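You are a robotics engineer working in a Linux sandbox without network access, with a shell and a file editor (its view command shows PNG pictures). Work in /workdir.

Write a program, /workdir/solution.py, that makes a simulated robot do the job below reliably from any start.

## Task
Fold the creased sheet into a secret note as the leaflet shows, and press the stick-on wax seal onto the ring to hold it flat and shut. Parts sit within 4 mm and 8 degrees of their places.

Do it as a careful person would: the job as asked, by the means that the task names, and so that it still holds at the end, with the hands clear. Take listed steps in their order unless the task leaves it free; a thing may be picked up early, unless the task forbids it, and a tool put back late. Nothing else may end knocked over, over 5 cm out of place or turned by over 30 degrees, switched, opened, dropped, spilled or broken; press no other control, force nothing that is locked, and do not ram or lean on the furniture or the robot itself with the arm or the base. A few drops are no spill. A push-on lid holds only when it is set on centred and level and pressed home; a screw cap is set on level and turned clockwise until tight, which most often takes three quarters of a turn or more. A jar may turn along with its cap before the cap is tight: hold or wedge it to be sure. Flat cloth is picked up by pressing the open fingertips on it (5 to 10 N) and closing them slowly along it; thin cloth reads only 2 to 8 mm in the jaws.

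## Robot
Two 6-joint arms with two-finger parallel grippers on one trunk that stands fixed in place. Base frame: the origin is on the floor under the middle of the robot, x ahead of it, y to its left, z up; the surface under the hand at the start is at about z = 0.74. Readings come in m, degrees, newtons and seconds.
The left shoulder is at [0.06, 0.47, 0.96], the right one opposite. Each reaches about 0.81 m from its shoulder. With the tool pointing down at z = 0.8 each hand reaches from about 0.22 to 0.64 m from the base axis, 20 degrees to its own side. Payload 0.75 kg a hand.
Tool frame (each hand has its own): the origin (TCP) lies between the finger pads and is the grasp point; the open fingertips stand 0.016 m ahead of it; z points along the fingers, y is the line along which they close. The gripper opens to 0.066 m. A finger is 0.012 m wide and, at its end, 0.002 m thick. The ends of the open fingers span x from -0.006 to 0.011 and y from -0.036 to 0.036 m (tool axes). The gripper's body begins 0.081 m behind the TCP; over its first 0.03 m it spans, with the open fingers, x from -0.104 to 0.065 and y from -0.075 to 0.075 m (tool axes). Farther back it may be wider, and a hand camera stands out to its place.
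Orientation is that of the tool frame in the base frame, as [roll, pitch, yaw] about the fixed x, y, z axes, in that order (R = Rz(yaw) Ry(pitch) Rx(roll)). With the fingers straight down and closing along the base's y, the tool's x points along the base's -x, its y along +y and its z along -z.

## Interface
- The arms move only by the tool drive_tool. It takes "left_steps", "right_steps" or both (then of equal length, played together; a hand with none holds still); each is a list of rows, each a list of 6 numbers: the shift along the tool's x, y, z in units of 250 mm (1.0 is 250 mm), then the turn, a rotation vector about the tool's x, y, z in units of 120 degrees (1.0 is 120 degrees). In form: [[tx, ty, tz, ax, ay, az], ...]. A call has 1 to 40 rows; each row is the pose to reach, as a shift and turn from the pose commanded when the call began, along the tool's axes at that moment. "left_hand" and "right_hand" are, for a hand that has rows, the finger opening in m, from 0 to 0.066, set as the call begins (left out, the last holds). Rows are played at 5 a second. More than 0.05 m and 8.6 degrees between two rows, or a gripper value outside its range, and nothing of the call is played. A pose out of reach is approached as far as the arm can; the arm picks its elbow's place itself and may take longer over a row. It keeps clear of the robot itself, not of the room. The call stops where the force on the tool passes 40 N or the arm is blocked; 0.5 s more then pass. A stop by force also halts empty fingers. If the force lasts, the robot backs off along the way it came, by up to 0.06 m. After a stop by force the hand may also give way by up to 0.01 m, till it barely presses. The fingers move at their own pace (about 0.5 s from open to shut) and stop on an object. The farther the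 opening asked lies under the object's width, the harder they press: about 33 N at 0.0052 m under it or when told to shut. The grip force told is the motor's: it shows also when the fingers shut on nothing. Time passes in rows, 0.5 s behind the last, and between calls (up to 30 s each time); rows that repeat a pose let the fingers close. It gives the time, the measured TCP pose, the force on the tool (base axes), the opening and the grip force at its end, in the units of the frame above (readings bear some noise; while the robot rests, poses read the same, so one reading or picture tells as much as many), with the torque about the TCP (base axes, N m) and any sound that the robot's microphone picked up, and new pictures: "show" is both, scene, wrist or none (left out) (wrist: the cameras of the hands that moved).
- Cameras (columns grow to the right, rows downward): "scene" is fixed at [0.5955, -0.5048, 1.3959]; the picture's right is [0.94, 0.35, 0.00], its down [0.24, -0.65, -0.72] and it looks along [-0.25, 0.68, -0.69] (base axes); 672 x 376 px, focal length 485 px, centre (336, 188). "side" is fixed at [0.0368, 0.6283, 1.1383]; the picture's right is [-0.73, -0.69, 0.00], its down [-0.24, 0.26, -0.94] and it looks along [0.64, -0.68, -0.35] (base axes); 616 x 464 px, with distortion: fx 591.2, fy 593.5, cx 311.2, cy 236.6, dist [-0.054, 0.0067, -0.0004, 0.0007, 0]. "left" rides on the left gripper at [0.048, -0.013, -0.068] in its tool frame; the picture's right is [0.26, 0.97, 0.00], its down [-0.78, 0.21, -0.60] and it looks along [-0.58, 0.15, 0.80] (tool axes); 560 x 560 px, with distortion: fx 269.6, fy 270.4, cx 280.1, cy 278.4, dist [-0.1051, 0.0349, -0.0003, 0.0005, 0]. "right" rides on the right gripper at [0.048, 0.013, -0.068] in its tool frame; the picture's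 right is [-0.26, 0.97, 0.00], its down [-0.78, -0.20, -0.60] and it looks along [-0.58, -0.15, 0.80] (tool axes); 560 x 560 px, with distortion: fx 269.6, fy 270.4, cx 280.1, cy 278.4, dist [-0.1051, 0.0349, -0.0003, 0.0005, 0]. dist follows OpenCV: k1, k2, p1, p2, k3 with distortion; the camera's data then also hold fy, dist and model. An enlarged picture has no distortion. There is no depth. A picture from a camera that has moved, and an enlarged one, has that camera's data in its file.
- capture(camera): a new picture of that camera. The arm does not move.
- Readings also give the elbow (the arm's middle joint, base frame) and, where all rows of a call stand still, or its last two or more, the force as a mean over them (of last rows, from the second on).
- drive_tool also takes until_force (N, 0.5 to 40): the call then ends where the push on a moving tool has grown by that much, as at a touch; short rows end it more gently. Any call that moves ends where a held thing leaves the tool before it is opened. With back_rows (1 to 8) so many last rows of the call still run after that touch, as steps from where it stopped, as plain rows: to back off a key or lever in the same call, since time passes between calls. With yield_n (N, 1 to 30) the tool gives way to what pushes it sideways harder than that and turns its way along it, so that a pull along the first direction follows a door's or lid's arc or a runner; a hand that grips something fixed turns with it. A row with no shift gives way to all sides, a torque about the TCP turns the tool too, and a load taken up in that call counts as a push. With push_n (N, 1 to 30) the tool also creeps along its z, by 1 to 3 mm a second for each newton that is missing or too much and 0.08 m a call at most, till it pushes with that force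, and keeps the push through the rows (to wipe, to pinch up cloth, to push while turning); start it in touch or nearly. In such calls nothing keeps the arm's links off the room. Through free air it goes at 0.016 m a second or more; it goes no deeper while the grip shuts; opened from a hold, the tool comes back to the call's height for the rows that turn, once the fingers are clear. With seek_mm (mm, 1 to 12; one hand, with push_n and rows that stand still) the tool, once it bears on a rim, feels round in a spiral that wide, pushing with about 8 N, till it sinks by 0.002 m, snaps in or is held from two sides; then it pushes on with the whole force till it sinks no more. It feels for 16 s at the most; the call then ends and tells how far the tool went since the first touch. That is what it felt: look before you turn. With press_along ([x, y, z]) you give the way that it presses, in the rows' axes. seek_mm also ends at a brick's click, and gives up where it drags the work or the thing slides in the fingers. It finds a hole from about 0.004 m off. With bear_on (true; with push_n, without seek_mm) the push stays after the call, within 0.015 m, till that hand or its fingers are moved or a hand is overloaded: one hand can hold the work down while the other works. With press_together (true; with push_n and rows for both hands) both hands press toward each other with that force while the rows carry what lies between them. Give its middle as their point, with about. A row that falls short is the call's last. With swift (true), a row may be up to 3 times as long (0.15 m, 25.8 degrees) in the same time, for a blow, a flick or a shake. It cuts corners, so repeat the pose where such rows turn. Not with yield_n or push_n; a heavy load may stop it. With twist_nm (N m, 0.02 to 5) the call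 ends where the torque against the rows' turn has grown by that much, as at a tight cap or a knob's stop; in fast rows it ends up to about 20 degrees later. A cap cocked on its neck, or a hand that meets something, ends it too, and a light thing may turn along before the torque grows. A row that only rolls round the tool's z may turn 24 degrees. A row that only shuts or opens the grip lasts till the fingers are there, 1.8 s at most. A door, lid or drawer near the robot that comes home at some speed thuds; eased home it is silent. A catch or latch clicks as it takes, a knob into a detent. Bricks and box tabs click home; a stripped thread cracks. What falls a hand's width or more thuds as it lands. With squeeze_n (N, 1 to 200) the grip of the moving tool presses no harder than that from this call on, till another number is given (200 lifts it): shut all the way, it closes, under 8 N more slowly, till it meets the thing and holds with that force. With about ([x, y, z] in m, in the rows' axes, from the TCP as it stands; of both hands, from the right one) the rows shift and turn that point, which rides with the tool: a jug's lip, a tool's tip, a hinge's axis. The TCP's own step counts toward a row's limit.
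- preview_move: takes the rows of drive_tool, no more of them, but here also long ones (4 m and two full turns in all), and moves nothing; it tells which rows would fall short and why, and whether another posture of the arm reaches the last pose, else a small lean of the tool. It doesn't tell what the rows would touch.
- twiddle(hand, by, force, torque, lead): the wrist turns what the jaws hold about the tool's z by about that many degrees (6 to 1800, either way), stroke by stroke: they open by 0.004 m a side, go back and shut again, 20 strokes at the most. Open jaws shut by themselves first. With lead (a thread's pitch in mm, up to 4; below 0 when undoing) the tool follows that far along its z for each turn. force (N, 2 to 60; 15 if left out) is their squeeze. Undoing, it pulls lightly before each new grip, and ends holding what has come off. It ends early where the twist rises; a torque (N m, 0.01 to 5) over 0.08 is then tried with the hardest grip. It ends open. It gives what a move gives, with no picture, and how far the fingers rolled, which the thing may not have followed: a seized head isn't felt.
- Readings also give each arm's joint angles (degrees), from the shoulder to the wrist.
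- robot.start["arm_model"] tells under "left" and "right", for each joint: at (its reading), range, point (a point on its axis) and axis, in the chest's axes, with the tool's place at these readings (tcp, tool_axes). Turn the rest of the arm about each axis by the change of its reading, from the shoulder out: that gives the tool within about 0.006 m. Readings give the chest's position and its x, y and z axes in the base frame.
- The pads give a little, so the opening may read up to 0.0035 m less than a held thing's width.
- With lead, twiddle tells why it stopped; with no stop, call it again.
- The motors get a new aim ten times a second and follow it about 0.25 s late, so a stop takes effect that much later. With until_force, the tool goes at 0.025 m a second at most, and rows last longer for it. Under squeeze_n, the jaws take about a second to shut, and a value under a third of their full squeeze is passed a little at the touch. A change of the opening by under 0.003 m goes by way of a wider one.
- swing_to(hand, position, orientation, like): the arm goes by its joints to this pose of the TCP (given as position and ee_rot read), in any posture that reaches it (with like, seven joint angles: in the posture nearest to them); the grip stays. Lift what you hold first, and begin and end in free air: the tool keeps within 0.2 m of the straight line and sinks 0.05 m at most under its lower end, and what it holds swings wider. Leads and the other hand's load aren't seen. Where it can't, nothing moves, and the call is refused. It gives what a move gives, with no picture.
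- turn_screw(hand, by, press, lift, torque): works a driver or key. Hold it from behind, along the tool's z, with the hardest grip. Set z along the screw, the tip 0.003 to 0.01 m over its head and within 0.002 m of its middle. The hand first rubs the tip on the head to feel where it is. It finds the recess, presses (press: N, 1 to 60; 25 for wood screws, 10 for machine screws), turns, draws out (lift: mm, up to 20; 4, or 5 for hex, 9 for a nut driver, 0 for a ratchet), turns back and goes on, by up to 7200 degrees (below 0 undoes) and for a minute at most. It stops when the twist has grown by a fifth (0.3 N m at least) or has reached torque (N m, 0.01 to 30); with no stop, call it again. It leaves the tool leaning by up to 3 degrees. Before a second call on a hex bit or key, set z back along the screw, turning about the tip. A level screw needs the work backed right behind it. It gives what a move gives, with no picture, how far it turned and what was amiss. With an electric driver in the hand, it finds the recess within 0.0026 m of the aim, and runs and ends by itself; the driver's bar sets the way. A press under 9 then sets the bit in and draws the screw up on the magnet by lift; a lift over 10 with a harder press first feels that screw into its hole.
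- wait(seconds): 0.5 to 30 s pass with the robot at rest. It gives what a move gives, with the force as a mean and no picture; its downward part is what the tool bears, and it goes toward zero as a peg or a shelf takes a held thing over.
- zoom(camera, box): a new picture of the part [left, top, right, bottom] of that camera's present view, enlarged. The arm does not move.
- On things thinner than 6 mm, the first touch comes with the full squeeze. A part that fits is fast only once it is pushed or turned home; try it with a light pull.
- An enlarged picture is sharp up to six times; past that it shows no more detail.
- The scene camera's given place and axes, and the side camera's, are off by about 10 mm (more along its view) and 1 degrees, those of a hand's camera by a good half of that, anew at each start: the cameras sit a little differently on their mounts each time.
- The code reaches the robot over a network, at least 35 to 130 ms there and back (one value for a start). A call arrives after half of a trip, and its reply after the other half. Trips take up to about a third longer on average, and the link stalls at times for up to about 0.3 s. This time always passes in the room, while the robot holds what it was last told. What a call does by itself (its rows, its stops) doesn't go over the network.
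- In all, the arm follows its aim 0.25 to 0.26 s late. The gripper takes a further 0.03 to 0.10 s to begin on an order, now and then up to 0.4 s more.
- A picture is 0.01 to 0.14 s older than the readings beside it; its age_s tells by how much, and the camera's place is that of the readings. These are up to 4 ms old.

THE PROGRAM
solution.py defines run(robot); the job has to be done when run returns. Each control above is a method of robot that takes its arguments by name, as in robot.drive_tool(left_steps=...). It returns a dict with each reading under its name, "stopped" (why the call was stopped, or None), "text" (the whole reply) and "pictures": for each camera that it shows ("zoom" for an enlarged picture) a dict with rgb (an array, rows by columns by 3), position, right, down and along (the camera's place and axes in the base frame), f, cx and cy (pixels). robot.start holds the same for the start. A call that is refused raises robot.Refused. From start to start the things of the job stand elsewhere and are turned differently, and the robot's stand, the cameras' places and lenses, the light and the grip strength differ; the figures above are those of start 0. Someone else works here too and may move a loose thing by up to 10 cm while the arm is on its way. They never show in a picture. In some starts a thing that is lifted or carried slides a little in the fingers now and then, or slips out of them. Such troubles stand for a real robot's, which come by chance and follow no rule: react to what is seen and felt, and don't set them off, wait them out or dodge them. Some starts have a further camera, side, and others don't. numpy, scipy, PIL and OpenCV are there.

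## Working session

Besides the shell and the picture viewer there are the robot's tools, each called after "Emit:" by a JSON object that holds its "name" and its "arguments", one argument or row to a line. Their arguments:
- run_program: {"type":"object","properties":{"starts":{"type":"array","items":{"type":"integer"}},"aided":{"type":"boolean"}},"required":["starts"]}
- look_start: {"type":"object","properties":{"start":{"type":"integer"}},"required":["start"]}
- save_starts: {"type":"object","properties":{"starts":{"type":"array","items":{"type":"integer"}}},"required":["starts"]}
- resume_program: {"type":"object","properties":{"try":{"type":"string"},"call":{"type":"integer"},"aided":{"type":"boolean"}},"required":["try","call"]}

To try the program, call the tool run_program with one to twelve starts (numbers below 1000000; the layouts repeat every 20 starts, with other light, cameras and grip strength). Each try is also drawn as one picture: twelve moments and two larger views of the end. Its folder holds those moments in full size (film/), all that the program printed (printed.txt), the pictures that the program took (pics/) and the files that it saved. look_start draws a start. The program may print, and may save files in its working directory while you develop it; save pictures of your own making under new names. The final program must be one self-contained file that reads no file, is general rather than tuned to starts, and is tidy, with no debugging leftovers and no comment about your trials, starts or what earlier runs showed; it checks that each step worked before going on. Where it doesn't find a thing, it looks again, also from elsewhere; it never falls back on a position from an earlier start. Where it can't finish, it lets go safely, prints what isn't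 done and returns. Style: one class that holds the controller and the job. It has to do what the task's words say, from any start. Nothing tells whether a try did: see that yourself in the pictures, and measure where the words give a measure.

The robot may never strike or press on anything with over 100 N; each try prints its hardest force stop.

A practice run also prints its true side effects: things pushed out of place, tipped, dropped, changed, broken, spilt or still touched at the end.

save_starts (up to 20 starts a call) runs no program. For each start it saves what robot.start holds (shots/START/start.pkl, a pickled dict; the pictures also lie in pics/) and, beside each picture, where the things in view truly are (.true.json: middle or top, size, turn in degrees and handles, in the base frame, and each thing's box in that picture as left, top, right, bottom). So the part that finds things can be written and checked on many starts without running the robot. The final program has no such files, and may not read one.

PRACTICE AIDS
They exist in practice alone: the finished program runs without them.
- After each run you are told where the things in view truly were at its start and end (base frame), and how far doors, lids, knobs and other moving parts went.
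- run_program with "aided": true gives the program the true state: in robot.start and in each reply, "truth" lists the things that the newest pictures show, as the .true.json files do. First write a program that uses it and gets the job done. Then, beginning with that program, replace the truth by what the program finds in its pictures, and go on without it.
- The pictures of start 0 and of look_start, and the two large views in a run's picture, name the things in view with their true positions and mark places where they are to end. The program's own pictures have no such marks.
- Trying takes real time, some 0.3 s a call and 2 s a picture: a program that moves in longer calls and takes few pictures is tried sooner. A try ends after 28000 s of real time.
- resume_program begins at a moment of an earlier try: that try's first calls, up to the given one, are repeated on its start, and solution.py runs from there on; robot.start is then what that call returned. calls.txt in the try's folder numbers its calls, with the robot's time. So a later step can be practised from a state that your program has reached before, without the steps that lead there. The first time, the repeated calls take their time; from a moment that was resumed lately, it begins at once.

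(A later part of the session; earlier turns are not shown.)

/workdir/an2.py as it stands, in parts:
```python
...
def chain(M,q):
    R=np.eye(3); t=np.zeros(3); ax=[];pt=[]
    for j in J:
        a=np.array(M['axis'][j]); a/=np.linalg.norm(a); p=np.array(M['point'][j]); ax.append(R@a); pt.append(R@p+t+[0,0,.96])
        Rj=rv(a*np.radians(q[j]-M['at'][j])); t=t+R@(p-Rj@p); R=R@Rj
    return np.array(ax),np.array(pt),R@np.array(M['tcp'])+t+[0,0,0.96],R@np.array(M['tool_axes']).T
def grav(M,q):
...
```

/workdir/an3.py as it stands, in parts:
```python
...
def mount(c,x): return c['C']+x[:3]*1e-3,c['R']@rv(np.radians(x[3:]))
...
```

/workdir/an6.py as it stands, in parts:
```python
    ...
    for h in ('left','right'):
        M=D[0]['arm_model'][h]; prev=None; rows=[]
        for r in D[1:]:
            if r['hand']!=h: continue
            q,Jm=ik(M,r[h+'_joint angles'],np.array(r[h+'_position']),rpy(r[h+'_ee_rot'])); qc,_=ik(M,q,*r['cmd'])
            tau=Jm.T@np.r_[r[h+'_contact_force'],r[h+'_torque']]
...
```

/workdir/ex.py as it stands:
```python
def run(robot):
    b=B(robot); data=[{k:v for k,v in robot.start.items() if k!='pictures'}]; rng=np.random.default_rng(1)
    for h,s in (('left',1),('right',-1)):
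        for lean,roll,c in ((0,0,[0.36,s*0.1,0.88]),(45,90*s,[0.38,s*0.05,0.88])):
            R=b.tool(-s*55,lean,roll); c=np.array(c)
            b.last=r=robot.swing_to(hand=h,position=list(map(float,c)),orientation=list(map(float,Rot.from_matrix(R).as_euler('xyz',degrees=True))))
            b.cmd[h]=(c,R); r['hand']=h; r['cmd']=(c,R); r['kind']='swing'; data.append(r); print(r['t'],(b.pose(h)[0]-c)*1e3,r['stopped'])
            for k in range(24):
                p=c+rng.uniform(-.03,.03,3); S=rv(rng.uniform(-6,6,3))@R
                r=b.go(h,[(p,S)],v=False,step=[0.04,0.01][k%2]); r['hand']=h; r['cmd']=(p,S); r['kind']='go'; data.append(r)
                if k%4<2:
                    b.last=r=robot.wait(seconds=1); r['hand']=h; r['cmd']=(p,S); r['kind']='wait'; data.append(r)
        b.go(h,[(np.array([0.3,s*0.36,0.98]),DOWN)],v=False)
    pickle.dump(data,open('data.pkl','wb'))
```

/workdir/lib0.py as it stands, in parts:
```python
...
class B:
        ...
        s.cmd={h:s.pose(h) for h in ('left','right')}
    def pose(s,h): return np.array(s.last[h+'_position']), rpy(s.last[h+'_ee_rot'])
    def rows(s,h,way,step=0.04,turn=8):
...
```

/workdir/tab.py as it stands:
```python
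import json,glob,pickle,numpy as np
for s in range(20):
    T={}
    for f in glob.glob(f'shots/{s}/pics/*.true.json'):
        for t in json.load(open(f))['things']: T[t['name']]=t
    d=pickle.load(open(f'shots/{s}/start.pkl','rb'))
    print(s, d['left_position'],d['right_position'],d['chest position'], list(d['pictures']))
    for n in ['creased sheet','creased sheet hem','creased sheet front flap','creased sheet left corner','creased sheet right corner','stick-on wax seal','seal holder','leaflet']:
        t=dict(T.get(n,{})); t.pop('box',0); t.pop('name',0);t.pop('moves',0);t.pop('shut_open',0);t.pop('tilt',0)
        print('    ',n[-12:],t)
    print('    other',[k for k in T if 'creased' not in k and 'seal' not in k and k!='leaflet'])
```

```bash
cd /workdir; mkdir -p old; mv an*.py lib0.py ex.py tab.py old/
cat > core.py <<'E'
"""Fold a creased sheet into a secret note and close it with a stick-on seal."""
import cv2
import numpy as np
from scipy.spatial.transform import Rotation

DEG = np.pi / 180
TABLE = 0.74
UP = np.array([0.0, 0.0, 1.0])

# The sheet's frame: X along the long creases, Y from the flap toward the hem.
HALF_LENGTH, HALF_MIDDLE, HEM_WIDTH, FLAP_WIDTH, CORNER_LEG = 0.1397, 0.046, 0.055, 0.069, 0.065
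SEAL_RADIUS, SEAL_THICKNESS, RING_FROM_CREASE = 0.023, 0.004, 0.037
FLAP, LEFT_CORNER, RIGHT_CORNER, HEM = range(4)
FRESH_ANGLES = np.array([17.8, 16.0, 16.0, 19.9]) * DEG

# The arms: the six moving joints, their stiffness (N m/rad) and their dead band from friction.
JOINTS = [0, 1, 3, 4, 5, 6]
STIFFNESS = np.array([43.0, 265.0, 227.0, 10.0, 37.0, 10.0])
DEAD_BAND = np.array([0.12, 0.85, 0.5, 0.28, 0.35, 0.25]) * DEG
SAG_PER_NM = 0.145 * DEG
WIDE, TIP_AHEAD, TIP_SIDE, WRIST_BEHIND = 0.066, 0.016, 0.0026, 0.2

# The estimate: for each arm the errors of its joints, its base and its camera's mount; the sheet.
ARM = {"left": np.arange(18), "right": np.arange(18, 36)}
PLACE, ANGLES = np.arange(36, 39), np.arange(39, 43)
ARM_SPREAD = np.r_[np.array([1.5, 1.5, 1.5, 3, 2, 2]) * DEG, [0.006] * 3, [0.9 * DEG] * 3,
                   0.004, 0.004, 0.009, [0.6 * DEG] * 3]
PICTURE_SPREAD = np.r_[[0.0002] * 3, [0.04 * DEG] * 3]


class Trouble(Exception):
    """A step that cannot be completed."""


def turn(vector):
    return cv2.Rodrigues(np.asarray(vector, float))[0]


def turn_vector(matrix):
    return Rotation.from_matrix(matrix).as_rotvec()


def pose(rotation=np.eye(3), position=(0, 0, 0)):
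    out = np.eye(4)
    out[:3, :3], out[:3, 3] = rotation, position
    return out


def nudge(six):
    return pose(turn(six[3:]), six[:3])


def apply(frame, points):
    return np.asarray(points) @ frame[:3, :3].T + frame[:3, 3]


def unit(vectors):
    return vectors / (np.linalg.norm(vectors, axis=-1, keepdims=True) + 1e-12)


def wrap(angle):
    return (angle + np.pi) % (2 * np.pi) - np.pi


def bearing(azimuth):
    return np.array([np.cos(azimuth), np.sin(azimuth), 0.0])


def on_table(place):
    return pose(turn(UP * place[2]), (place[0], place[1], TABLE))


def attitude(heading, lean=0.0, back=0.0):
    """Fingers down, the camera's side toward `heading`, the wrist leaning toward `back`."""
    return turn(np.cross(UP, bearing(back)) * lean) @ turn(UP * heading) @ np.diag([1.0, -1.0, -1.0])


def tip_at(point, rotation, across=0.0):
    """The tool's pose that puts the fingers' end, `across` beside the middle, on a point."""
    return pose(rotation, np.asarray(point) - rotation @ [TIP_SIDE, across, TIP_AHEAD])


def lifted(frame, height):
    return pose(frame[:3, :3], frame[:3, 3] + UP * height)


def between(start, end, step, step_turn=6 * DEG):
    """Poses on the straight way from start (left out) to end."""
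    spin = turn_vector(start[:3, :3].T @ end[:3, :3])
    shift = end[:3, 3] - start[:3, 3]
    count = int(max(np.linalg.norm(shift) / step, np.linalg.norm(spin) / step_turn)) + 1
    return [pose(start[:3, :3] @ turn(spin * t), start[:3, 3] + shift * t) for t in np.arange(1, count + 1) / count]


def project(picture, points):
    """Pixel indices of points given in the camera's frame."""
    depth = np.maximum(points[..., 2], 1e-3)
    x, y = points[..., 0] / depth, points[..., 1] / depth
    k = picture.get("dist", np.zeros(5))
    r2 = np.minimum(x * x + y * y, 4)
    gain = 1 + k[0] * r2 + k[1] * r2 * r2
    u = x * gain + 2 * k[2] * x * y + k[3] * (r2 + 2 * x * x)
    v = y * gain + k[2] * (r2 + 2 * y * y) + 2 * k[3] * x * y
    return np.stack([picture["cx"] + picture["f"] * u, picture["cy"] + picture.get("fy", picture["f"]) * v], -1) - 0.5


def camera_pose(picture):
    u, _, v = np.linalg.svd(np.array([picture["right"], picture["down"], picture["along"]]).T)
    return pose(u @ v, picture["position"])


def sample(image, pixels):
    """The image's values at any array of pixel positions; zero outside it."""
    flat = np.clip(pixels.reshape(-1, 2), -9, 9999).astype("f4")
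    padded = np.pad(flat, ((0, -len(flat) % 1024 or 1024), (0, 0))).reshape(-1, 1024, 2)
    values = cv2.remap(image, padded, None, cv2.INTER_LINEAR).reshape(-1, *image.shape[2:])
    return values[:len(flat)].reshape(*pixels.shape[:-1], *image.shape[2:])


def greenness(rgb):
    return (rgb[..., 1] - (rgb[..., 0] + rgb[..., 2]) / 2) / (rgb[..., 1] + 8)


def crease_frames(angles):
    """For each crease its frame: origin in its middle, x along it, its unfolded panel toward -y, z up."""
    flap = pose(position=(0, -HALF_MIDDLE, 0))
    flap_back = flap @ nudge([0, 0, 0, -angles[FLAP], 0, 0]) @ nudge([0, 0, 0, 0, np.pi, 0])
    corners = [flap_back @ nudge([-side * (HALF_LENGTH - CORNER_LEG / 2), CORNER_LEG / 2 - FLAP_WIDTH, 0,
                                  0, 0, -side * np.pi / 4]) for side in (-1, 1)]
    return [flap, *corners, nudge([0, HALF_MIDDLE, 0, 0, 0, np.pi])]


def panel_frames(angles):
    return [frame @ nudge([0, 0, 0, -angle, 0, 0]) for frame, angle in zip(crease_frames(angles), angles)]


def panels(angles):
    """The outlines of flap, left corner, right corner, hem and middle, in the sheet's frame."""
    a, b, c = HALF_LENGTH, HALF_LENGTH - CORNER_LEG, CORNER_LEG / np.sqrt(2)
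    stub = CORNER_LEG - FLAP_WIDTH
    corner = [(-c, 0), (0, -c), (c, 0)]
    shapes = [[(-a, 0), (-a, stub), (-b, -FLAP_WIDTH), (b, -FLAP_WIDTH), (a, stub), (a, 0)], corner, corner,
              [(-a, 0), (-a, -HEM_WIDTH), (a, -HEM_WIDTH), (a, 0)],
              [(-a, -HALF_MIDDLE), (a, -HALF_MIDDLE), (a, HALF_MIDDLE), (-a, HALF_MIDDLE)]]
    return [np.array(shape) @ frame[:3, :2].T + frame[:3, 3]
            for shape, frame in zip(shapes, panel_frames(angles) + [np.eye(4)])]


def edge_weights(spacing):
    """Matrices that turn the panels' stacked vertices into points along their edges and the edges' ways."""
    shapes = panels(FRESH_ANGLES)
    vertices = np.vstack(shapes)
    pick, points, ways, first = np.eye(len(vertices)), [], [], 0
    for shape in shapes:
        for i in range(len(shape)):
            a, b = pick[first + i], pick[first + (i + 1) % len(shape)]
            count = int(np.linalg.norm((b - a) @ vertices) / spacing)
            points += [a + (b - a) * (k + 0.5) / count for k in range(count)]
            ways += [b - a] * count
        first += len(shape)
    return np.array(points), np.array(ways)


EDGE_POINTS, EDGE_WAYS = edge_weights(0.004)


def finger_lines(opening):
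    """The edges of the fingers that a hand's camera sees against the room, in the tool's frame."""
    lines = np.array([[(7.5, 0, 16), (-2.2, 0, 16)], [(-2.2, 0, 16), (-18.5, 4.5, -30)],
                      [(7.5, 2.35, 16), (13.8, 15.76, -15)]]) * 1e-3 + [0, opening / 2, 0]
    return np.concatenate([lines, lines * [1, -1, 1]])


def normals(picture, points, ways):
    """Pixels of points in the camera's frame and the unit normals of the edges through them."""
    pixels = project(picture, points)
    return pixels, unit(project(picture, points + unit(ways) * 1e-4) - pixels)[:, ::-1] * [1, -1]


def find_steps(image, pixels, outward, reach, judge):
    """Search along each normal for the strongest step that `judge` accepts; gives its pixel and success."""
    offsets = np.arange(-reach - 4, reach + 4.01, 0.5)
    profiles = sample(image, pixels[:, None] + offsets[:, None] * outward[:, None])
    middle = np.arange(8, len(offsets) - 8)
    level, accepted = judge(profiles, middle - 7, middle + 7)
    strength = np.where(accepted, level[:, middle - 2] - level[:, middle + 2], 0)
    around = middle[strength.argmax(1), None] + np.arange(-4, 4)
    weight = np.take_along_axis(np.maximum(-np.diff(level), 0), around, 1) ** 2
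    shift = (weight * (offsets[around] + 0.25)).sum(1) / (weight.sum(1) + 1e-9)
    return pixels + shift[:, None] * outward, strength.max(1) > 10


def paper_to_table(profiles, inner, outer):
    level, green = (profiles[..., 0] + profiles[..., 2]) / 2, greenness(profiles)
    return level, ((green[:, outer] > green[:, inner] + 0.06) & (green[:, outer] > 0.1) & (green[:, inner] < 0.09)
                   & (level[:, inner] > 60) & (level[:, inner] > 1.25 * level[:, outer]))


def finger_to_room(profiles, inner, outer):
    return -profiles, (profiles[:, inner] < 55) & (profiles[:, inner] > 0) & (profiles[:, outer] > 1.5 * profiles[:, inner] + 20)


def refine(mean, covariance, guess, residuals, scale, rounds=3):
    """Robust iterated Kalman update; gives the new mean, its covariance and the pixel residuals."""
    prior = np.linalg.inv(covariance)
    for _ in range(rounds):
        miss = residuals(guess)
        slope = np.array([residuals(guess + step) - miss for step in np.eye(len(guess)) * 1e-6]).T * 1e6
        weight = 1 / (scale ** 2 + miss ** 2)
        information = prior + slope.T @ (slope * weight[:, None])
        guess = guess - np.linalg.solve(information, prior @ (guess - mean) + slope.T @ (weight * miss))
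    return guess, np.linalg.inv(information), residuals(guess)


class NoteFolder:
    def __init__(self, robot):
        self.robot = robot
        self.reading = robot.start
        self.links, self.mount, self.aim, self.lag, self.way = {}, {}, {}, {}, {}
        for hand in ARM:
            model = robot.start["arm_model"][hand]
            chest = np.array(robot.start["chest position"])
            u, _, v = np.linalg.svd(np.array(model["tool_axes"]).T)
            self.links[hand] = {"axes": unit(np.array(model["axis"])[JOINTS]),
                                "points": np.array(model["point"])[JOINTS] + chest,
                                "at": np.array(model["at"])[JOINTS] * DEG,
                                "range": np.array(model["range"])[JOINTS] * DEG,
                                "tool": pose(u @ v, np.array(model["tcp"]) + chest)}
            self.mount[hand] = np.linalg.inv(self.read_pose(hand)) @ camera_pose(robot.start["pictures"][hand])
            self.lag[hand] = {1: -DEAD_BAND.copy(), -1: DEAD_BAND.copy()}
            self.way[hand] = np.ones(6)
        self.state = np.r_[np.zeros(36), 0.42, 0.12, 0, FRESH_ANGLES]
        self.covariance = np.diag(np.r_[ARM_SPREAD, ARM_SPREAD, 0.1, 0.1, 1, [1 * DEG] * 4] ** 2)

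    # ---- kinematics ----

    def read_pose(self, hand):
        rotation = Rotation.from_euler("xyz", self.reading[hand + "_ee_rot"], degrees=True).as_matrix()
        return pose(rotation, self.reading[hand + "_position"])

    def shoulder(self, hand):
        return self.links[hand]["points"][1]

    def chain(self, hand, joints):
        """The joints' axes, points on them and the tool's pose, as the motors tell them."""
        links = self.links[hand]
        rotation, shift, axes, points = np.eye(3), np.zeros(3), [], []
        for axis, point, angle in zip(links["axes"], links["points"], joints - links["at"]):
            axes.append(rotation @ axis)
            points.append(rotation @ point + shift)
            rotation = rotation @ turn(axis * angle)
            shift = points[-1] - rotation @ point
        return np.array(axes), np.array(points), pose(rotation, shift) @ links["tool"]

    def invert(self, hand, target, joints):
        for _ in range(40):
            axes, points, tool = self.chain(hand, joints)
            miss = np.r_[target[:3, 3] - tool[:3, 3], turn_vector(target[:3, :3] @ tool[:3, :3].T)]
            if np.abs(miss).max() < 1e-6:
                return joints
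            slope = np.vstack([np.cross(axes, tool[:3, 3] - points).T, axes.T])
            step = np.linalg.solve(slope.T @ slope + 1e-7 * np.eye(6), slope.T @ miss)
            joints = joints + step * min(1, 0.3 / np.abs(step).max())
        raise Trouble(f"the {hand} arm cannot reach {target[:3, 3].round(3)}")

    def joints(self, hand, tool=None):
        coarse = np.array(self.reading[hand + "_joint angles"])[JOINTS] * DEG
        return self.invert(hand, self.read_pose(hand) if tool is None else tool, coarse)

    def base_error(self, hand, errors):
        centre = self.shoulder(hand)
        return pose(position=centre) @ nudge(errors[6:12]) @ pose(position=-centre)

    def true_pose(self, hand, joints=None, errors=None):
        """Where the tool truly is, by the estimate of the arm's errors."""
        joints = self.joints(hand) if joints is None else joints
        errors = self.state[ARM[hand]] if errors is None else errors
        return self.base_error(hand, errors) @ self.chain(hand, joints + errors[:6])[2]

    def true_camera(self, hand, joints, errors):
        return self.true_pose(hand, joints, errors) @ self.mount[hand] @ nudge(errors[12:18])

    def solve(self, hand, target, near=None):
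        """The joint readings that truly put the tool at a pose, in the posture near the given one."""
        errors = self.state[ARM[hand]]
        target = np.linalg.inv(self.base_error(hand, errors)) @ target
        if near is not None:
            return self.invert(hand, target, near + errors[:6]) - errors[:6]
        seed = np.array([50, 20, 90, 0, 70, 0]) * DEG
        seed[5] = turn_vector(self.chain(hand, seed)[2][:3, :3].T @ target[:3, :3])[2]
        seed[5] *= np.sign(self.links[hand]["axes"][5] @ self.links[hand]["tool"][:3, 2])
        joints = self.invert(hand, target, seed) - errors[:6]
        joints[5] = wrap(joints[5])
        return joints

    def sag(self, hand, joints):
        axes, points, tool = self.chain(hand, joints)
        masses = [(0.8, (points[1] + points[2]) / 2, 1), (0.7, (points[2] + points[4]) / 2, 2),
                  (0.9, apply(tool, (-0.012, 0, -0.125)), 5)]
        torque = sum(np.cross(centre - points, -9.81 * mass * UP) * (np.arange(6) <= last)[:, None]
                     for mass, centre, last in masses)
        return SAG_PER_NM * (axes * torque).sum(1)

    # ---- motion ----

    def sync(self, hand):
        """Make the commanded pose a known one: the pose where the hand stands."""
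        here = self.read_pose(hand)
        joints = self.joints(hand)
        self.reading = self.robot.swing_to(hand=hand, position=self.reading[hand + "_position"],
                                           orientation=self.reading[hand + "_ee_rot"],
                                           like=self.reading[hand + "_joint angles"])
        self.aim[hand] = self.invert(hand, here, joints)

    def play(self, hand, aims, **options):
        """Command a series of joint positions; True if all of them were played."""
        rows = [self.chain(hand, self.aim[hand])[2]]
        for aim in aims:
            rows += between(rows[-1], self.chain(hand, aim)[2], 0.045, 8 * DEG)
        while len(rows) > 1:
            relative = [np.linalg.inv(rows[0]) @ row for row in rows[1:21]]
            steps = [np.r_[row[:3, 3] / 0.25, turn_vector(row[:3, :3]) / (120 * DEG)].tolist() for row in relative]
            self.reading = self.robot.drive_tool(**{hand + "_steps": steps}, **options)
            if self.reading["stopped"] or "out of reach" in self.reading["text"]:
                self.aim[hand] = self.joints(hand)
                print("STOP", hand, self.reading["stopped"], self.reading["text"][-300:])
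                return False
            rows = rows[len(steps):]
        self.aim[hand] = aims[-1]
        return True

    def aim_for(self, hand, joints, way):
        """The command at which joints that come the given way stop at these readings."""
        return joints - self.sag(hand, joints) - np.where(way > 0, self.lag[hand][1], self.lag[hand][-1])

    def follow(self, hand, track, **options):
        """Go through a series of joint readings, with sag and friction allowed for."""
        last, aims = self.joints(hand), []
        for joints in track:
            moved = np.abs(joints - last) > 0.04 * DEG
            self.way[hand] = np.where(moved, np.sign(joints - last), self.way[hand])
            last = np.where(moved, joints, last)
            aims.append(self.aim_for(hand, joints, self.way[hand]))
        return self.play(hand, aims, **options)

    def glide(self, hand, poses, step=0.01, **options):
        """Go along straight lines through the given true poses."""
        joints = self.joints(hand)
        last, track = self.true_pose(hand, joints), []
        for target in poses:
            for waypoint in between(last, target, step, min(7 * DEG, step * 8)):
                joints = self.solve(hand, waypoint, joints)
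                track.append(joints)
            last = target
        return self.follow(hand, track, **options)

    def settle(self, hand, target, within=0.0007):
        """Correct the hand in free air till it rests at the target, and learn the joints' friction."""
        for _ in range(6):
            joints = self.joints(hand)
            if np.linalg.norm((self.true_pose(hand, joints) - target)[:3, 3]) < within:
                break
            goal = self.solve(hand, target, joints)
            way = np.sign(goal - joints)
            wanted = np.abs(goal - joints) > np.array([0.04, 0.04, 0.04, 0.1, 0.1, 0.3]) * DEG
            aim = np.where(wanted, self.aim_for(hand, goal, way), self.aim[hand])
            if not self.play(hand, [(self.aim[hand] + aim) / 2, aim]):
                break
            miss = np.clip(self.joints(hand) - goal, -0.3 * DEG, 0.3 * DEG)
            for sign in (1, -1):
                self.lag[hand][sign] += 0.7 * miss * (wanted & (way == sign))
            self.way[hand] = np.where(wanted, way, self.way[hand])
        return np.linalg.norm((self.true_pose(hand) - target)[:3, 3])

    def travel(self, hand, target, height=0.11, **options):
        """Rise, cross over by the joints at a safe height, and come down to the target."""
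        joints = self.joints(hand)
        here = self.true_pose(hand, joints)
        ends = [lifted(end, max(0, TABLE + height - end[2, 3])) for end in (here, target)]
        track = []
        for waypoint in between(here, ends[0], 0.02):
            track.append(self.solve(hand, waypoint, track[-1] if track else joints))
        goal = self.solve(hand, ends[1])
        count = int(np.max(np.abs(goal - track[-1]) / (np.array([3, 3, 3, 6, 6, 7]) * DEG))) + 1
        track += list(np.linspace(track[-1], goal, count + 1)[1:])
        for waypoint in between(ends[1], target, 0.015):
            track.append(self.solve(hand, waypoint, track[-1]))
        return self.follow(hand, track, **options)

    def grip(self, hand, opening, **options):
        self.play(hand, [self.aim[hand]] * 3, **{hand + "_hand": opening}, **options)

    def pushing(self, hand, joints, force, point):
        """The command at which the tool, touching at these readings, bears down at a point of it."""
        axes, points, tool = self.chain(hand, joints)
        torque = (axes * np.cross(apply(tool, point) - points, -force * UP)).sum(1)
        return self.aim_for(hand, joints, np.sign(torque)) + torque / STIFFNESS

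    # ---- sight ----

    def shoot(self, hand):
        picture = dict(self.robot.capture(camera=hand)["pictures"][hand])
        picture["image"] = picture["rgb"].astype("f4")
        picture["hand"] = hand
        picture["joints"] = self.joints(hand, camera_pose(picture) @ np.linalg.inv(self.mount[hand]))
        return picture

    def view(self, picture):
        """The transform from the room into the frame of the picture's camera."""
        hand = picture["hand"]
        return np.linalg.inv(self.true_camera(hand, picture["joints"], self.state[ARM[hand]]))

    def sheet(self):
        return on_table(self.state[PLACE])

    def doubt(self, indices, spread):
        self.covariance[indices, indices] += np.square(spread)

    def accept(self, indices, mean, covariance):
        """Take over a new estimate of some entries, and carry it to those that depend on them."""
        old = self.covariance[np.ix_(indices, indices)]
        gain = np.linalg.solve(old, self.covariance[indices]).T
        self.state = self.state + gain @ (mean - self.state[indices])
        self.covariance = self.covariance + gain @ (covariance - old) @ gain.T
        self.covariance = (self.covariance + self.covariance.T) / 2

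    def fit_fingers(self, hand, pictures):
        """Find the camera's mount from the outline of the open fingers."""
        picture, image = pictures[0], np.max([p["image"].max(2) for p in pictures], 0)
        lines = finger_lines(WIDE)
        spans = [np.linspace(0.25, 0.8, 8), np.linspace(0.08, 1, 24), np.linspace(0.08, 1, 24)] * 2
        points = np.vstack([a + t[:, None] * (b - a) for (a, b), t in zip(lines, spans)])
        ways = np.vstack([[b - a] * len(t) for (a, b), t in zip(lines, spans)])
        inside = np.sign(points[:, 1:2]) * [0, WIDE / 2 + 0.003, 0]

        def edges(errors):
            view = np.linalg.inv(self.mount[hand] @ nudge(errors))
            pixels, outward = normals(picture, apply(view, points), ways @ view[:3, :3].T)
            return pixels, outward * np.sign(((pixels - project(picture, apply(view, inside))) * outward).sum(1))[:, None]

        shifts = np.mgrid[-15:15.1:1.5, -15:15.1:1.5, -30:30.1:3].reshape(3, -1).T * 1e-3
        outward = edges(np.zeros(6))[1]
        pixels = project(picture, apply(np.linalg.inv(self.mount[hand]), points) - shifts[:, None])
        dark = cv2.GaussianBlur((image < 45).astype("f4"), (0, 0), 2)
        score = (sample(dark, pixels - 4 * outward) - sample(dark, pixels + 4 * outward)).mean(1)
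        guess = np.r_[shifts[score.argmax()], 0, 0, 0]
        indices = ARM[hand][12:]
        for reach in (10, 6, 3, 2):
            pixels, outward = edges(guess)
            found, good = find_steps(image, pixels, outward, reach, finger_to_room)
            guess, covariance, miss = refine(self.state[indices], self.covariance[np.ix_(indices, indices)], guess,
                                             lambda x: ((edges(x)[0] - found) * outward).sum(1)[good], reach / 3)
        if (np.abs(miss) < 0.7).sum() < 70:
            return False
        self.accept(indices, guess, covariance)
        return True

    def search_sheet(self, picture, reach, turn_reach):
        """The sheet's place that best explains the paper and table in a picture, and its score."""
        image, view = picture["image"], self.view(picture)
        green = greenness(image)
        paper = cv2.GaussianBlur(((green < 0.09) & (image.min(2) > 90)).astype("f4") - (green > 0.12), (0, 0), 2)
        outline = np.vstack(panels(self.state[ANGLES]))
        hull = outline[cv2.convexHull(outline[:, :2].astype("f4"), returnPoints=False)[:, 0]]
        closed = np.vstack([hull, hull[:1]])
        run = np.r_[0, np.linalg.norm(np.diff(closed, axis=0), axis=1).cumsum()]
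        rim = np.array([np.interp((np.arange(40) + 0.5) / 40 * run[-1], run, column) for column in closed.T]).T
        outward = unit(np.cross(np.roll(rim, -1, 0) - np.roll(rim, 1, 0), UP))
        place = self.state[PLACE]
        for span, turn_span, step in ((reach, turn_reach, 0.012), (0.012, 6 * DEG, 0.004)):
            probes = np.vstack([rim - outward * step, rim + outward * step])
            steps = np.arange(-span, span + 1e-9, step)
            shifts = np.array([(x, y, 0) for x in steps for y in steps])
            best = []
            for spin in np.arange(-turn_span, turn_span + 1e-9, step * 8):
                points = apply(view @ on_table(place + UP * spin), probes) + (shifts @ view[:3, :3].T)[:, None]
                seen = sample(paper, project(picture, points))
                score = (seen[:, :40] - seen[:, 40:]).mean(1) / 2
                best.append((score.max(), place + shifts[score.argmax()] + UP * spin))
            score, place = max(best, key=lambda entry: entry[0])
        return place, score

    def fit_sheet(self, picture, place, reaches=(14, 8, 4, 3)):
        """Fit arm errors, place and fold angles to the sheet's outline, beginning at a rough place."""
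        hand, image = picture["hand"], picture["image"]
        indices = np.r_[ARM[hand], PLACE, ANGLES]
        mean = np.r_[self.state[indices], np.zeros(6)]
        covariance = np.diag(np.r_[np.zeros(25), PICTURE_SPREAD ** 2])
        covariance[:25, :25] = self.covariance[np.ix_(indices, indices)]

        def shapes(x):
            view = np.linalg.inv(self.true_camera(hand, picture["joints"], x[:18]) @ nudge(x[25:])) @ on_table(x[18:21])
            return [apply(view, shape) for shape in panels(x[21:25])]

        guess = mean.copy()
        guess[18:21] = place
        for reach in reaches:
            outlines = shapes(guess)
            points = EDGE_POINTS @ np.vstack(outlines)
            pixels, outward = normals(picture, points, EDGE_WAYS @ np.vstack(outlines))
            cover = np.zeros(image.shape[:2], "f4")
            for outline in outlines:
                ring = np.linspace(outline, np.roll(outline, -1, 0), 24, endpoint=False, axis=1).reshape(-1, 3)
                cv2.fillPoly(cover, [np.clip(project(picture, ring[ring[:, 2] > 0.01]), -3000, 3000).round().astype("i4")], 1)
            side = (sample(cover, pixels - 3 * outward) - sample(cover, pixels + 3 * outward)).round()
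            outward = outward * side[:, None]
            found, good = find_steps(image, pixels, outward, reach, paper_to_table)
            shown = (side != 0) & (points[:, 2] > 0.03) & (np.abs(pixels - 280) < 270).all(1)
            good &= shown
            if good.sum() < 25:
                return None
            guess, spread, miss = refine(
                mean, covariance, guess,
                lambda x: ((project(picture, EDGE_POINTS[good] @ np.vstack(shapes(x))) - found[good]) * outward[good]).sum(1),
                reach / 5)
        lit = shown & (np.minimum(*[sample(image, pixels + s * outward).max(1) for s in (-4, 4)]) > 45)
        close = np.zeros(len(good), bool)
        close[good] = np.abs(miss) < 0.8
        return {"indices": indices, "mean": guess[:25], "covariance": spread[:25, :25], "count": close.sum(),
                "share": close[lit].mean() if lit.any() else 0, "miss": np.median(np.abs(miss)),
                "surprise": (guess - mean) @ np.linalg.solve(covariance, guess - mean)}
E
cat > t1.py <<'E'
import pickle,sys,time
from core import *
np.set_printoptions(precision=2,suppress=True,linewidth=170)
class R:
    def capture(s,camera): return s.cur
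for run in sys.argv[1:]:
    D=pickle.load(open(f'runs/{run}/data.pkl','rb')); r=R(); r.start=pickle.load(open('shots/%s/start.pkl'%run.split('start')[1],'rb')); f=NoteFolder(r)
    pics={'left':[],'right':[]}
    for i,d in enumerate(D[1:]):
        h=d['hand']; r.cur=f.reading=d; p=f.shoot(h); t=time.time()
        pics[h].append(p)
        if len(pics[h])==4: print('fingers',f.fit_fingers(h,pics[h]),f.state[ARM[h][12:]]*1e3)
        if i==0:
            pl,sc=f.search_sheet(p,0.2,np.pi/2); fits=[]
            for k in (0,1):
                f.state[PLACE]=pl+UP*np.pi*k; fits.append(f.fit_sheet(p,f.state[PLACE])); print(k,f.state[PLACE],sc,{a:b for a,b in fits[-1].items() if np.ndim(b)==0})
            k=int(np.argmax([o['count'] for o in fits])); f.state[PLACE]=pl+UP*np.pi*k; o=fits[k]
        else:
            pl,sc=f.search_sheet(p,0.048,12*DEG); o=f.fit_sheet(p,pl)
        if o is None: print('none',sc); continue
        tip=lambda:apply(np.linalg.inv(f.sheet())@f.true_pose(h,p['joints']),[0,0,.016])
        a=tip()
        if o['share']>0.6: f.accept(o['indices'],o['mean'],o['covariance'])
        print(h[0],'%.2f n %d share %.2f miss %.2f sur %.1f'%(sc,o['count'],o['share'],o['miss'],o['surprise']),'dtip',(tip()-a)*1e3,f.state[ANGLES]/DEG,'%.1fs'%(time.time()-t))
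    print(f.state[PLACE]*[1e3,1e3,1/DEG],[t for t in D[-1]['truth'] if t['name']=='creased sheet'])
E
python3 t1.py 013_start9 013_start12
```

```text
0 [ 0.45  0.11 -0.49] 0.33314696 {'count': np.int64(101), 'share': np.float64(0.847457627118644), 'miss': np.float64(0.10758337137935173), 'surprise': np.float64(1.7065223006787642)}
1 [0.45 0.11 2.65] 0.33314696 {'count': np.int64(64), 'share': np.float64(0.36363636363636365), 'miss': np.float64(0.5173475520645132), 'surprise': np.float64(29.049823953886886)}
l 0.33 n 101 share 0.85 miss 0.11 sur 1.7 dtip [ 7.47 12.39 -2.82] [18.08 16.   15.52 20.1 ] 0.4s
l 0.33 n 121 share 0.60 miss 0.12 sur 3.2 dtip [0. 0. 0.] [18.08 16.   15.52 20.1 ] 0.1s
l 0.32 n 120 share 0.61 miss 0.11 sur 3.4 dtip [-7.51  4.89 -1.52] [17.96 16.   15.6  19.88] 0.1s
fingers True [ 5.76 -4.7  21.75  4.07 11.96 -5.83]
l 0.30 n 116 share 0.53 miss 0.11 sur 42.2 dtip [0. 0. 0.] [17.89 16.   15.6  19.9 ] 0.3s
l 0.29 n 91 share 0.37 miss 0.23 sur 114.2 dtip [0. 0. 0.] [17.89 16.   15.6  19.9 ] 0.1s
l 0.33 n 120 share 0.55 miss 0.36 sur 226.4 dtip [0. 0. 0.] [17.89 16.   15.6  19.9 ] 0.1s
l 0.27 n 126 share 0.54 miss 0.37 sur 213.7 dtip [0. 0. 0.] [17.89 16.   15.6  19.9 ] 0.1s
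l 0.41 n 93 share 0.37 miss 0.79 sur 202.7 dtip [0. 0. 0.] [17.89 16.   15.6  19.9 ] 0.1s
l 0.28 n 124 share 0.56 miss 0.47 sur 187.1 dtip [0. 0. 0.] [17.89 16.   15.6  19.9 ] 0.1s
l 0.24 n 14 share 0.09 miss 1.40 sur 157.6 dtip [0. 0. 0.] [17.89 16.   15.6  19.9 ] 0.1s
l 0.26 n 15 share 0.09 miss 1.77 sur 158.3 dtip [0. 0. 0.] [17.89 16.   15.6  19.9 ] 0.1s
none 0.28270507
l 0.29 n 46 share 0.23 miss 1.63 sur 178.4 dtip [0. 0. 0.] [17.89 16.   15.6  19.9 ] 0.1s
l 0.30 n 58 share 0.51 miss 0.28 sur 120.5 dtip [0. 0. 0.] [17.89 16.   15.6  19.9 ] 0.1s
none 0.26955113
l 0.35 n 154 share 0.51 miss 0.25 sur 143.2 dtip [0. 0. 0.] [17.89 16.   15.6  19.9 ] 0.1s
l 0.26 n 107 share 0.51 miss 0.40 sur 204.2 dtip [0. 0. 0.] [17.89 16.   15.6  19.9 ] 0.1s
l 0.28 n 20 share 0.13 miss 1.78 sur 144.7 dtip [0. 0. 0.] [17.89 16.   15.6  19.9 ] 0.1s
l 0.35 n 98 share 0.61 miss 0.10 sur 21.8 dtip [-1.59 -0.73 -1.95] [17.75 16.   15.65 20.01] 0.1s
l 0.30 n 91 share 0.48 miss 0.21 sur 34.8 dtip [0. 0. 0.] [17.75 16.   15.65 20.01] 0.1s
r 0.29 n 138 share 0.91 miss 0.06 sur 9.5 dtip [  0.86 -12.32  -9.92] [17.83 16.15 15.71 19.91] 0.1s
r 0.41 n 140 share 0.99 miss 0.07 sur 5.8 dtip [-2.44 -3.09  3.92] [17.63 15.98 15.54 20.06] 0.1s
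r 0.32 n 137 share 0.98 miss 0.06 sur 3.5 dtip [-0.56 -0.78  2.43] [17.46 15.91 15.28 19.93] 0.1s
fingers True [  2.65  -2.63   6.29  21.04  23.32 -13.23]
r 0.31 n 146 share 0.91 miss 0.12 sur 5.3 dtip [-0.22 -0.21 -0.18] [17.59 15.58 15.41 19.9 ] 0.3s
r 0.38 n 146 share 0.92 miss 0.24 sur 54.6 dtip [-0.8   0.21  0.66] [17.46 16.25 15.28 19.93] 0.1s
r 0.52 n 161 share 0.82 miss 0.21 sur 76.8 dtip [-0.36  1.01  0.92] [17.68 16.45 15.88 19.78] 0.1s
r 0.50 n 131 share 0.74 miss 0.18 sur 38.1 dtip [-0.84  0.14  0.12] [17.54 16.31 16.   19.91] 0.1s
r 0.36 n 111 share 0.70 miss 0.22 sur 16.1 dtip [-0.38  0.15  0.1 ] [17.58 16.25 15.99 20.01] 0.1s
r 0.39 n 104 share 0.76 miss 0.38 sur 74.2 dtip [0.21 0.92 0.3 ] [17.74 16.1  16.51 19.99] 0.1s
r 0.46 n 128 share 0.89 miss 0.30 sur 43.3 dtip [-0.27  0.47  0.03] [17.87 15.84 16.86 19.95] 0.1s
r 0.48 n 101 share 0.70 miss 0.47 sur 51.8 dtip [0.15 0.61 0.31] [18.   15.92 17.05 19.95] 0.1s
r 0.52 n 148 share 0.79 miss 0.39 sur 31.3 dtip [ 0.42  0.45 -0.21] [18.07 15.76 17.24 20.04] 0.1s
r 0.40 n 113 share 0.88 miss 0.11 sur 15.6 dtip [-0.03  0.11 -0.04] [18.13 15.79 17.3  20.07] 0.1s
r 0.50 n 155 share 0.86 miss 0.25 sur 50.8 dtip [ 0.13  0.47 -0.09] [17.87 15.69 17.03 20.23] 0.1s
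r 0.46 n 213 share 0.91 miss 0.16 sur 67.5 dtip [ 0.75  0.65 -0.05] [17.89 15.94 16.99 20.24] 0.1s
r 0.48 n 217 share 0.94 miss 0.14 sur 32.0 dtip [ 0.18  0.03 -0.18] [17.83 16.09 16.85 20.27] 0.1s
r 0.46 n 191 share 0.87 miss 0.37 sur 63.1 dtip [0.09 0.15 0.08] [17.84 16.11 16.8  20.24] 0.1s
r 0.47 n 216 share 0.95 miss 0.11 sur 10.1 dtip [ 0.    0.04 -0.02] [17.75 16.18 16.72 20.23] 0.1s
r 0.45 n 220 share 0.95 miss 0.14 sur 12.4 dtip [-0.01  0.01 -0.04] [17.7  16.15 16.67 20.23] 0.1s
r 0.39 n 202 share 0.97 miss 0.18 sur 75.4 dtip [0.26 0.34 0.18] [17.7  16.32 16.62 20.21] 0.1s
[438.35  95.61 -24.51] [{'name': 'creased sheet', 'centre': [0.424, 0.106, 0.74], 'size': [0.279, 0.092, 0.0], 'yaw': -24.0, 'tilt': 0, 'foot_top_z': [0.74, 0.74]}]
0 [0.46 0.06 1.46] 0.31826466 {'count': np.int64(57), 'share': np.float64(0.4745762711864407), 'miss': np.float64(0.6501408867585288), 'surprise': np.float64(14.87647611140714)}
1 [0.46 0.06 4.6 ] 0.31826466 {'count': np.int64(112), 'share': np.float64(0.9911504424778761), 'miss': np.float64(0.06214671394600302), 'surprise': np.float64(0.4736640073157172)}
l 0.32 n 112 share 0.99 miss 0.06 sur 0.5 dtip [-12.04  -7.63   5.51] [17.8  16.   16.   19.89] 0.3s
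l 0.52 n 170 share 0.97 miss 0.08 sur 2.9 dtip [-3.92  2.46 -3.28] [17.69 15.73 16.   20.09] 0.1s
l 0.34 n 121 share 0.67 miss 0.07 sur 2.9 dtip [-4.76 -1.03 -0.51] [17.55 15.88 16.   20.08] 0.1s
fingers True [-3.59 -4.13 -5.64 11.55  1.5   0.05]
l 0.36 n 120 share 0.65 miss 0.08 sur 2.7 dtip [-0.04 -0.07 -0.12] [17.55 16.03 15.75 20.04] 0.2s
l 0.63 n 201 share 0.98 miss 0.11 sur 3.6 dtip [-0.21  0.25  0.05] [17.75 16.2  15.94 20.09] 0.1s
l 0.62 n 192 share 0.98 miss 0.08 sur 1.4 dtip [-0.01  0.02 -0.04] [17.81 16.21 15.97 20.1 ] 0.1s
l 0.45 n 155 share 0.60 miss 0.11 sur 2.6 dtip [0. 0. 0.] [17.81 16.21 15.97 20.1 ] 0.1s
l 0.54 n 181 share 0.98 miss 0.09 sur 2.8 dtip [-0.16  0.03  0.04] [17.8  16.18 15.96 20.1 ] 0.1s
l 0.31 n 104 share 0.45 miss 0.14 sur 5.2 dtip [0. 0. 0.] [17.8  16.18 15.96 20.1 ] 0.1s
l 0.21 n 98 share 0.64 miss 0.14 sur 11.7 dtip [-0.07  0.17  0.18] [17.81 16.18 16.   20.11] 0.1s
l 0.23 n 84 share 0.44 miss 0.11 sur 2.8 dtip [0. 0. 0.] [17.81 16.18 16.   20.11] 0.1s
l 0.29 n 113 share 0.58 miss 0.11 sur 1.5 dtip [0. 0. 0.] [17.81 16.18 16.   20.11] 0.1s
l 0.42 n 152 share 0.74 miss 0.14 sur 7.1 dtip [-0.11 -0.37 -0.25] [17.86 16.16 16.11 20.13] 0.1s
l 0.25 n 89 share 0.95 miss 0.08 sur 4.6 dtip [-0.15 -0.16 -0.25] [17.84 16.15 16.09 20.08] 0.1s
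l 0.20 n 42 share 0.42 miss 0.15 sur 2.0 dtip [0. 0. 0.] [17.84 16.15 16.09 20.08] 0.1s
l 0.25 n 118 share 0.50 miss 0.34 sur 67.1 dtip [0. 0. 0.] [17.84 16.15 16.09 20.08] 0.1s
l 0.30 n 43 share 0.30 miss 0.65 sur 5.4 dtip [0. 0. 0.] [17.84 16.15 16.09 20.08] 0.1s
l 0.30 n 7 share 0.05 miss 1.59 sur 11.6 dtip [0. 0. 0.] [17.84 16.15 16.09 20.08] 0.1s
l 0.26 n 7 share 0.05 miss 3.45 sur 18.3 dtip [0. 0. 0.] [17.84 16.15 16.09 20.08] 0.1s
l 0.20 n 13 share 0.17 miss 1.59 sur 82.3 dtip [0. 0. 0.] [17.84 16.15 16.09 20.08] 0.1s
r 0.30 n 86 share 0.48 miss 0.27 sur 14.6 dtip [0. 0. 0.] [17.84 16.15 16.09 20.08] 0.1s
r 0.29 n 120 share 0.88 miss 0.16 sur 14.1 dtip [ 23.73 -14.9   -6.97] [17.77 16.29 16.04 20.07] 0.1s
r 0.31 n 143 share 0.80 miss 0.20 sur 22.4 dtip [ 0.53 -1.43 13.5 ] [17.58 16.4  15.9  20.03] 0.1s
fingers True [ -5.16  -4.42   3.22   8.55  26.12 -26.41]
r 0.33 n 148 share 0.73 miss 0.31 sur 8.1 dtip [-0.18  0.02 -0.47] [17.34 16.48 15.67 20.  ] 0.3s
r 0.37 n 136 share 0.86 miss 0.15 sur 32.3 dtip [ 0.04 -0.82  0.54] [17.33 16.67 15.75 20.07] 0.1s
r 0.56 n 144 share 0.78 miss 0.18 sur 106.9 dtip [-2.6   0.32  1.49] [17.29 16.76 15.57 20.01] 0.1s
r 0.41 n 91 share 0.52 miss 0.42 sur 51.6 dtip [0. 0. 0.] [17.29 16.76 15.57 20.01] 0.1s
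r 0.45 n 106 share 0.48 miss 0.43 sur 43.5 dtip [0. 0. 0.] [17.29 16.76 15.57 20.01] 0.1s
r 0.45 n 73 share 0.48 miss 0.83 sur 33.8 dtip [0. 0. 0.] [17.29 16.76 15.57 20.01] 0.1s
r 0.57 n 114 share 0.61 miss 0.64 sur 41.2 dtip [-0.57 -1.53 -0.47] [17.23 16.81 15.47 19.99] 0.1s
r 0.62 n 102 share 0.53 miss 0.66 sur 26.7 dtip [0. 0. 0.] [17.23 16.81 15.47 19.99] 0.1s
r 0.32 n 97 share 0.59 miss 0.37 sur 60.8 dtip [0. 0. 0.] [17.23 16.81 15.47 19.99] 0.1s
r 0.28 n 76 share 0.63 miss 0.49 sur 33.4 dtip [-0.06 -0.06 -0.32] [17.14 16.82 15.39 19.95] 0.1s
r 0.37 n 107 share 0.27 miss 0.53 sur 106.2 dtip [0. 0. 0.] [17.14 16.82 15.39 19.95] 0.1s
r 0.44 n 116 share 0.53 miss 0.45 sur 117.7 dtip [0. 0. 0.] [17.14 16.82 15.39 19.95] 0.1s
r 0.46 n 132 share 0.49 miss 0.45 sur 109.1 dtip [0. 0. 0.] [17.14 16.82 15.39 19.95] 0.1s
r 0.41 n 126 share 0.53 miss 0.43 sur 82.0 dtip [0. 0. 0.] [17.14 16.82 15.39 19.95] 0.1s
r 0.40 n 126 share 0.52 miss 0.42 sur 66.8 dtip [0. 0. 0.] [17.14 16.82 15.39 19.95] 0.1s
r 0.46 n 123 share 0.45 miss 0.51 sur 96.6 dtip [0. 0. 0.] [17.14 16.82 15.39 19.95] 0.1s
r 0.47 n 130 share 0.40 miss 0.30 sur 81.0 dtip [0. 0. 0.] [17.14 16.82 15.39 19.95] 0.1s
[458.9   43.19 266.44] [{'name': 'creased sheet', 'centre': [0.471, 0.048, 0.74], 'size': [0.279, 0.092, 0.0], 'yaw': -95.0, 'tilt': 0, 'foot_top_z': [0.74, 0.74]}]
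```

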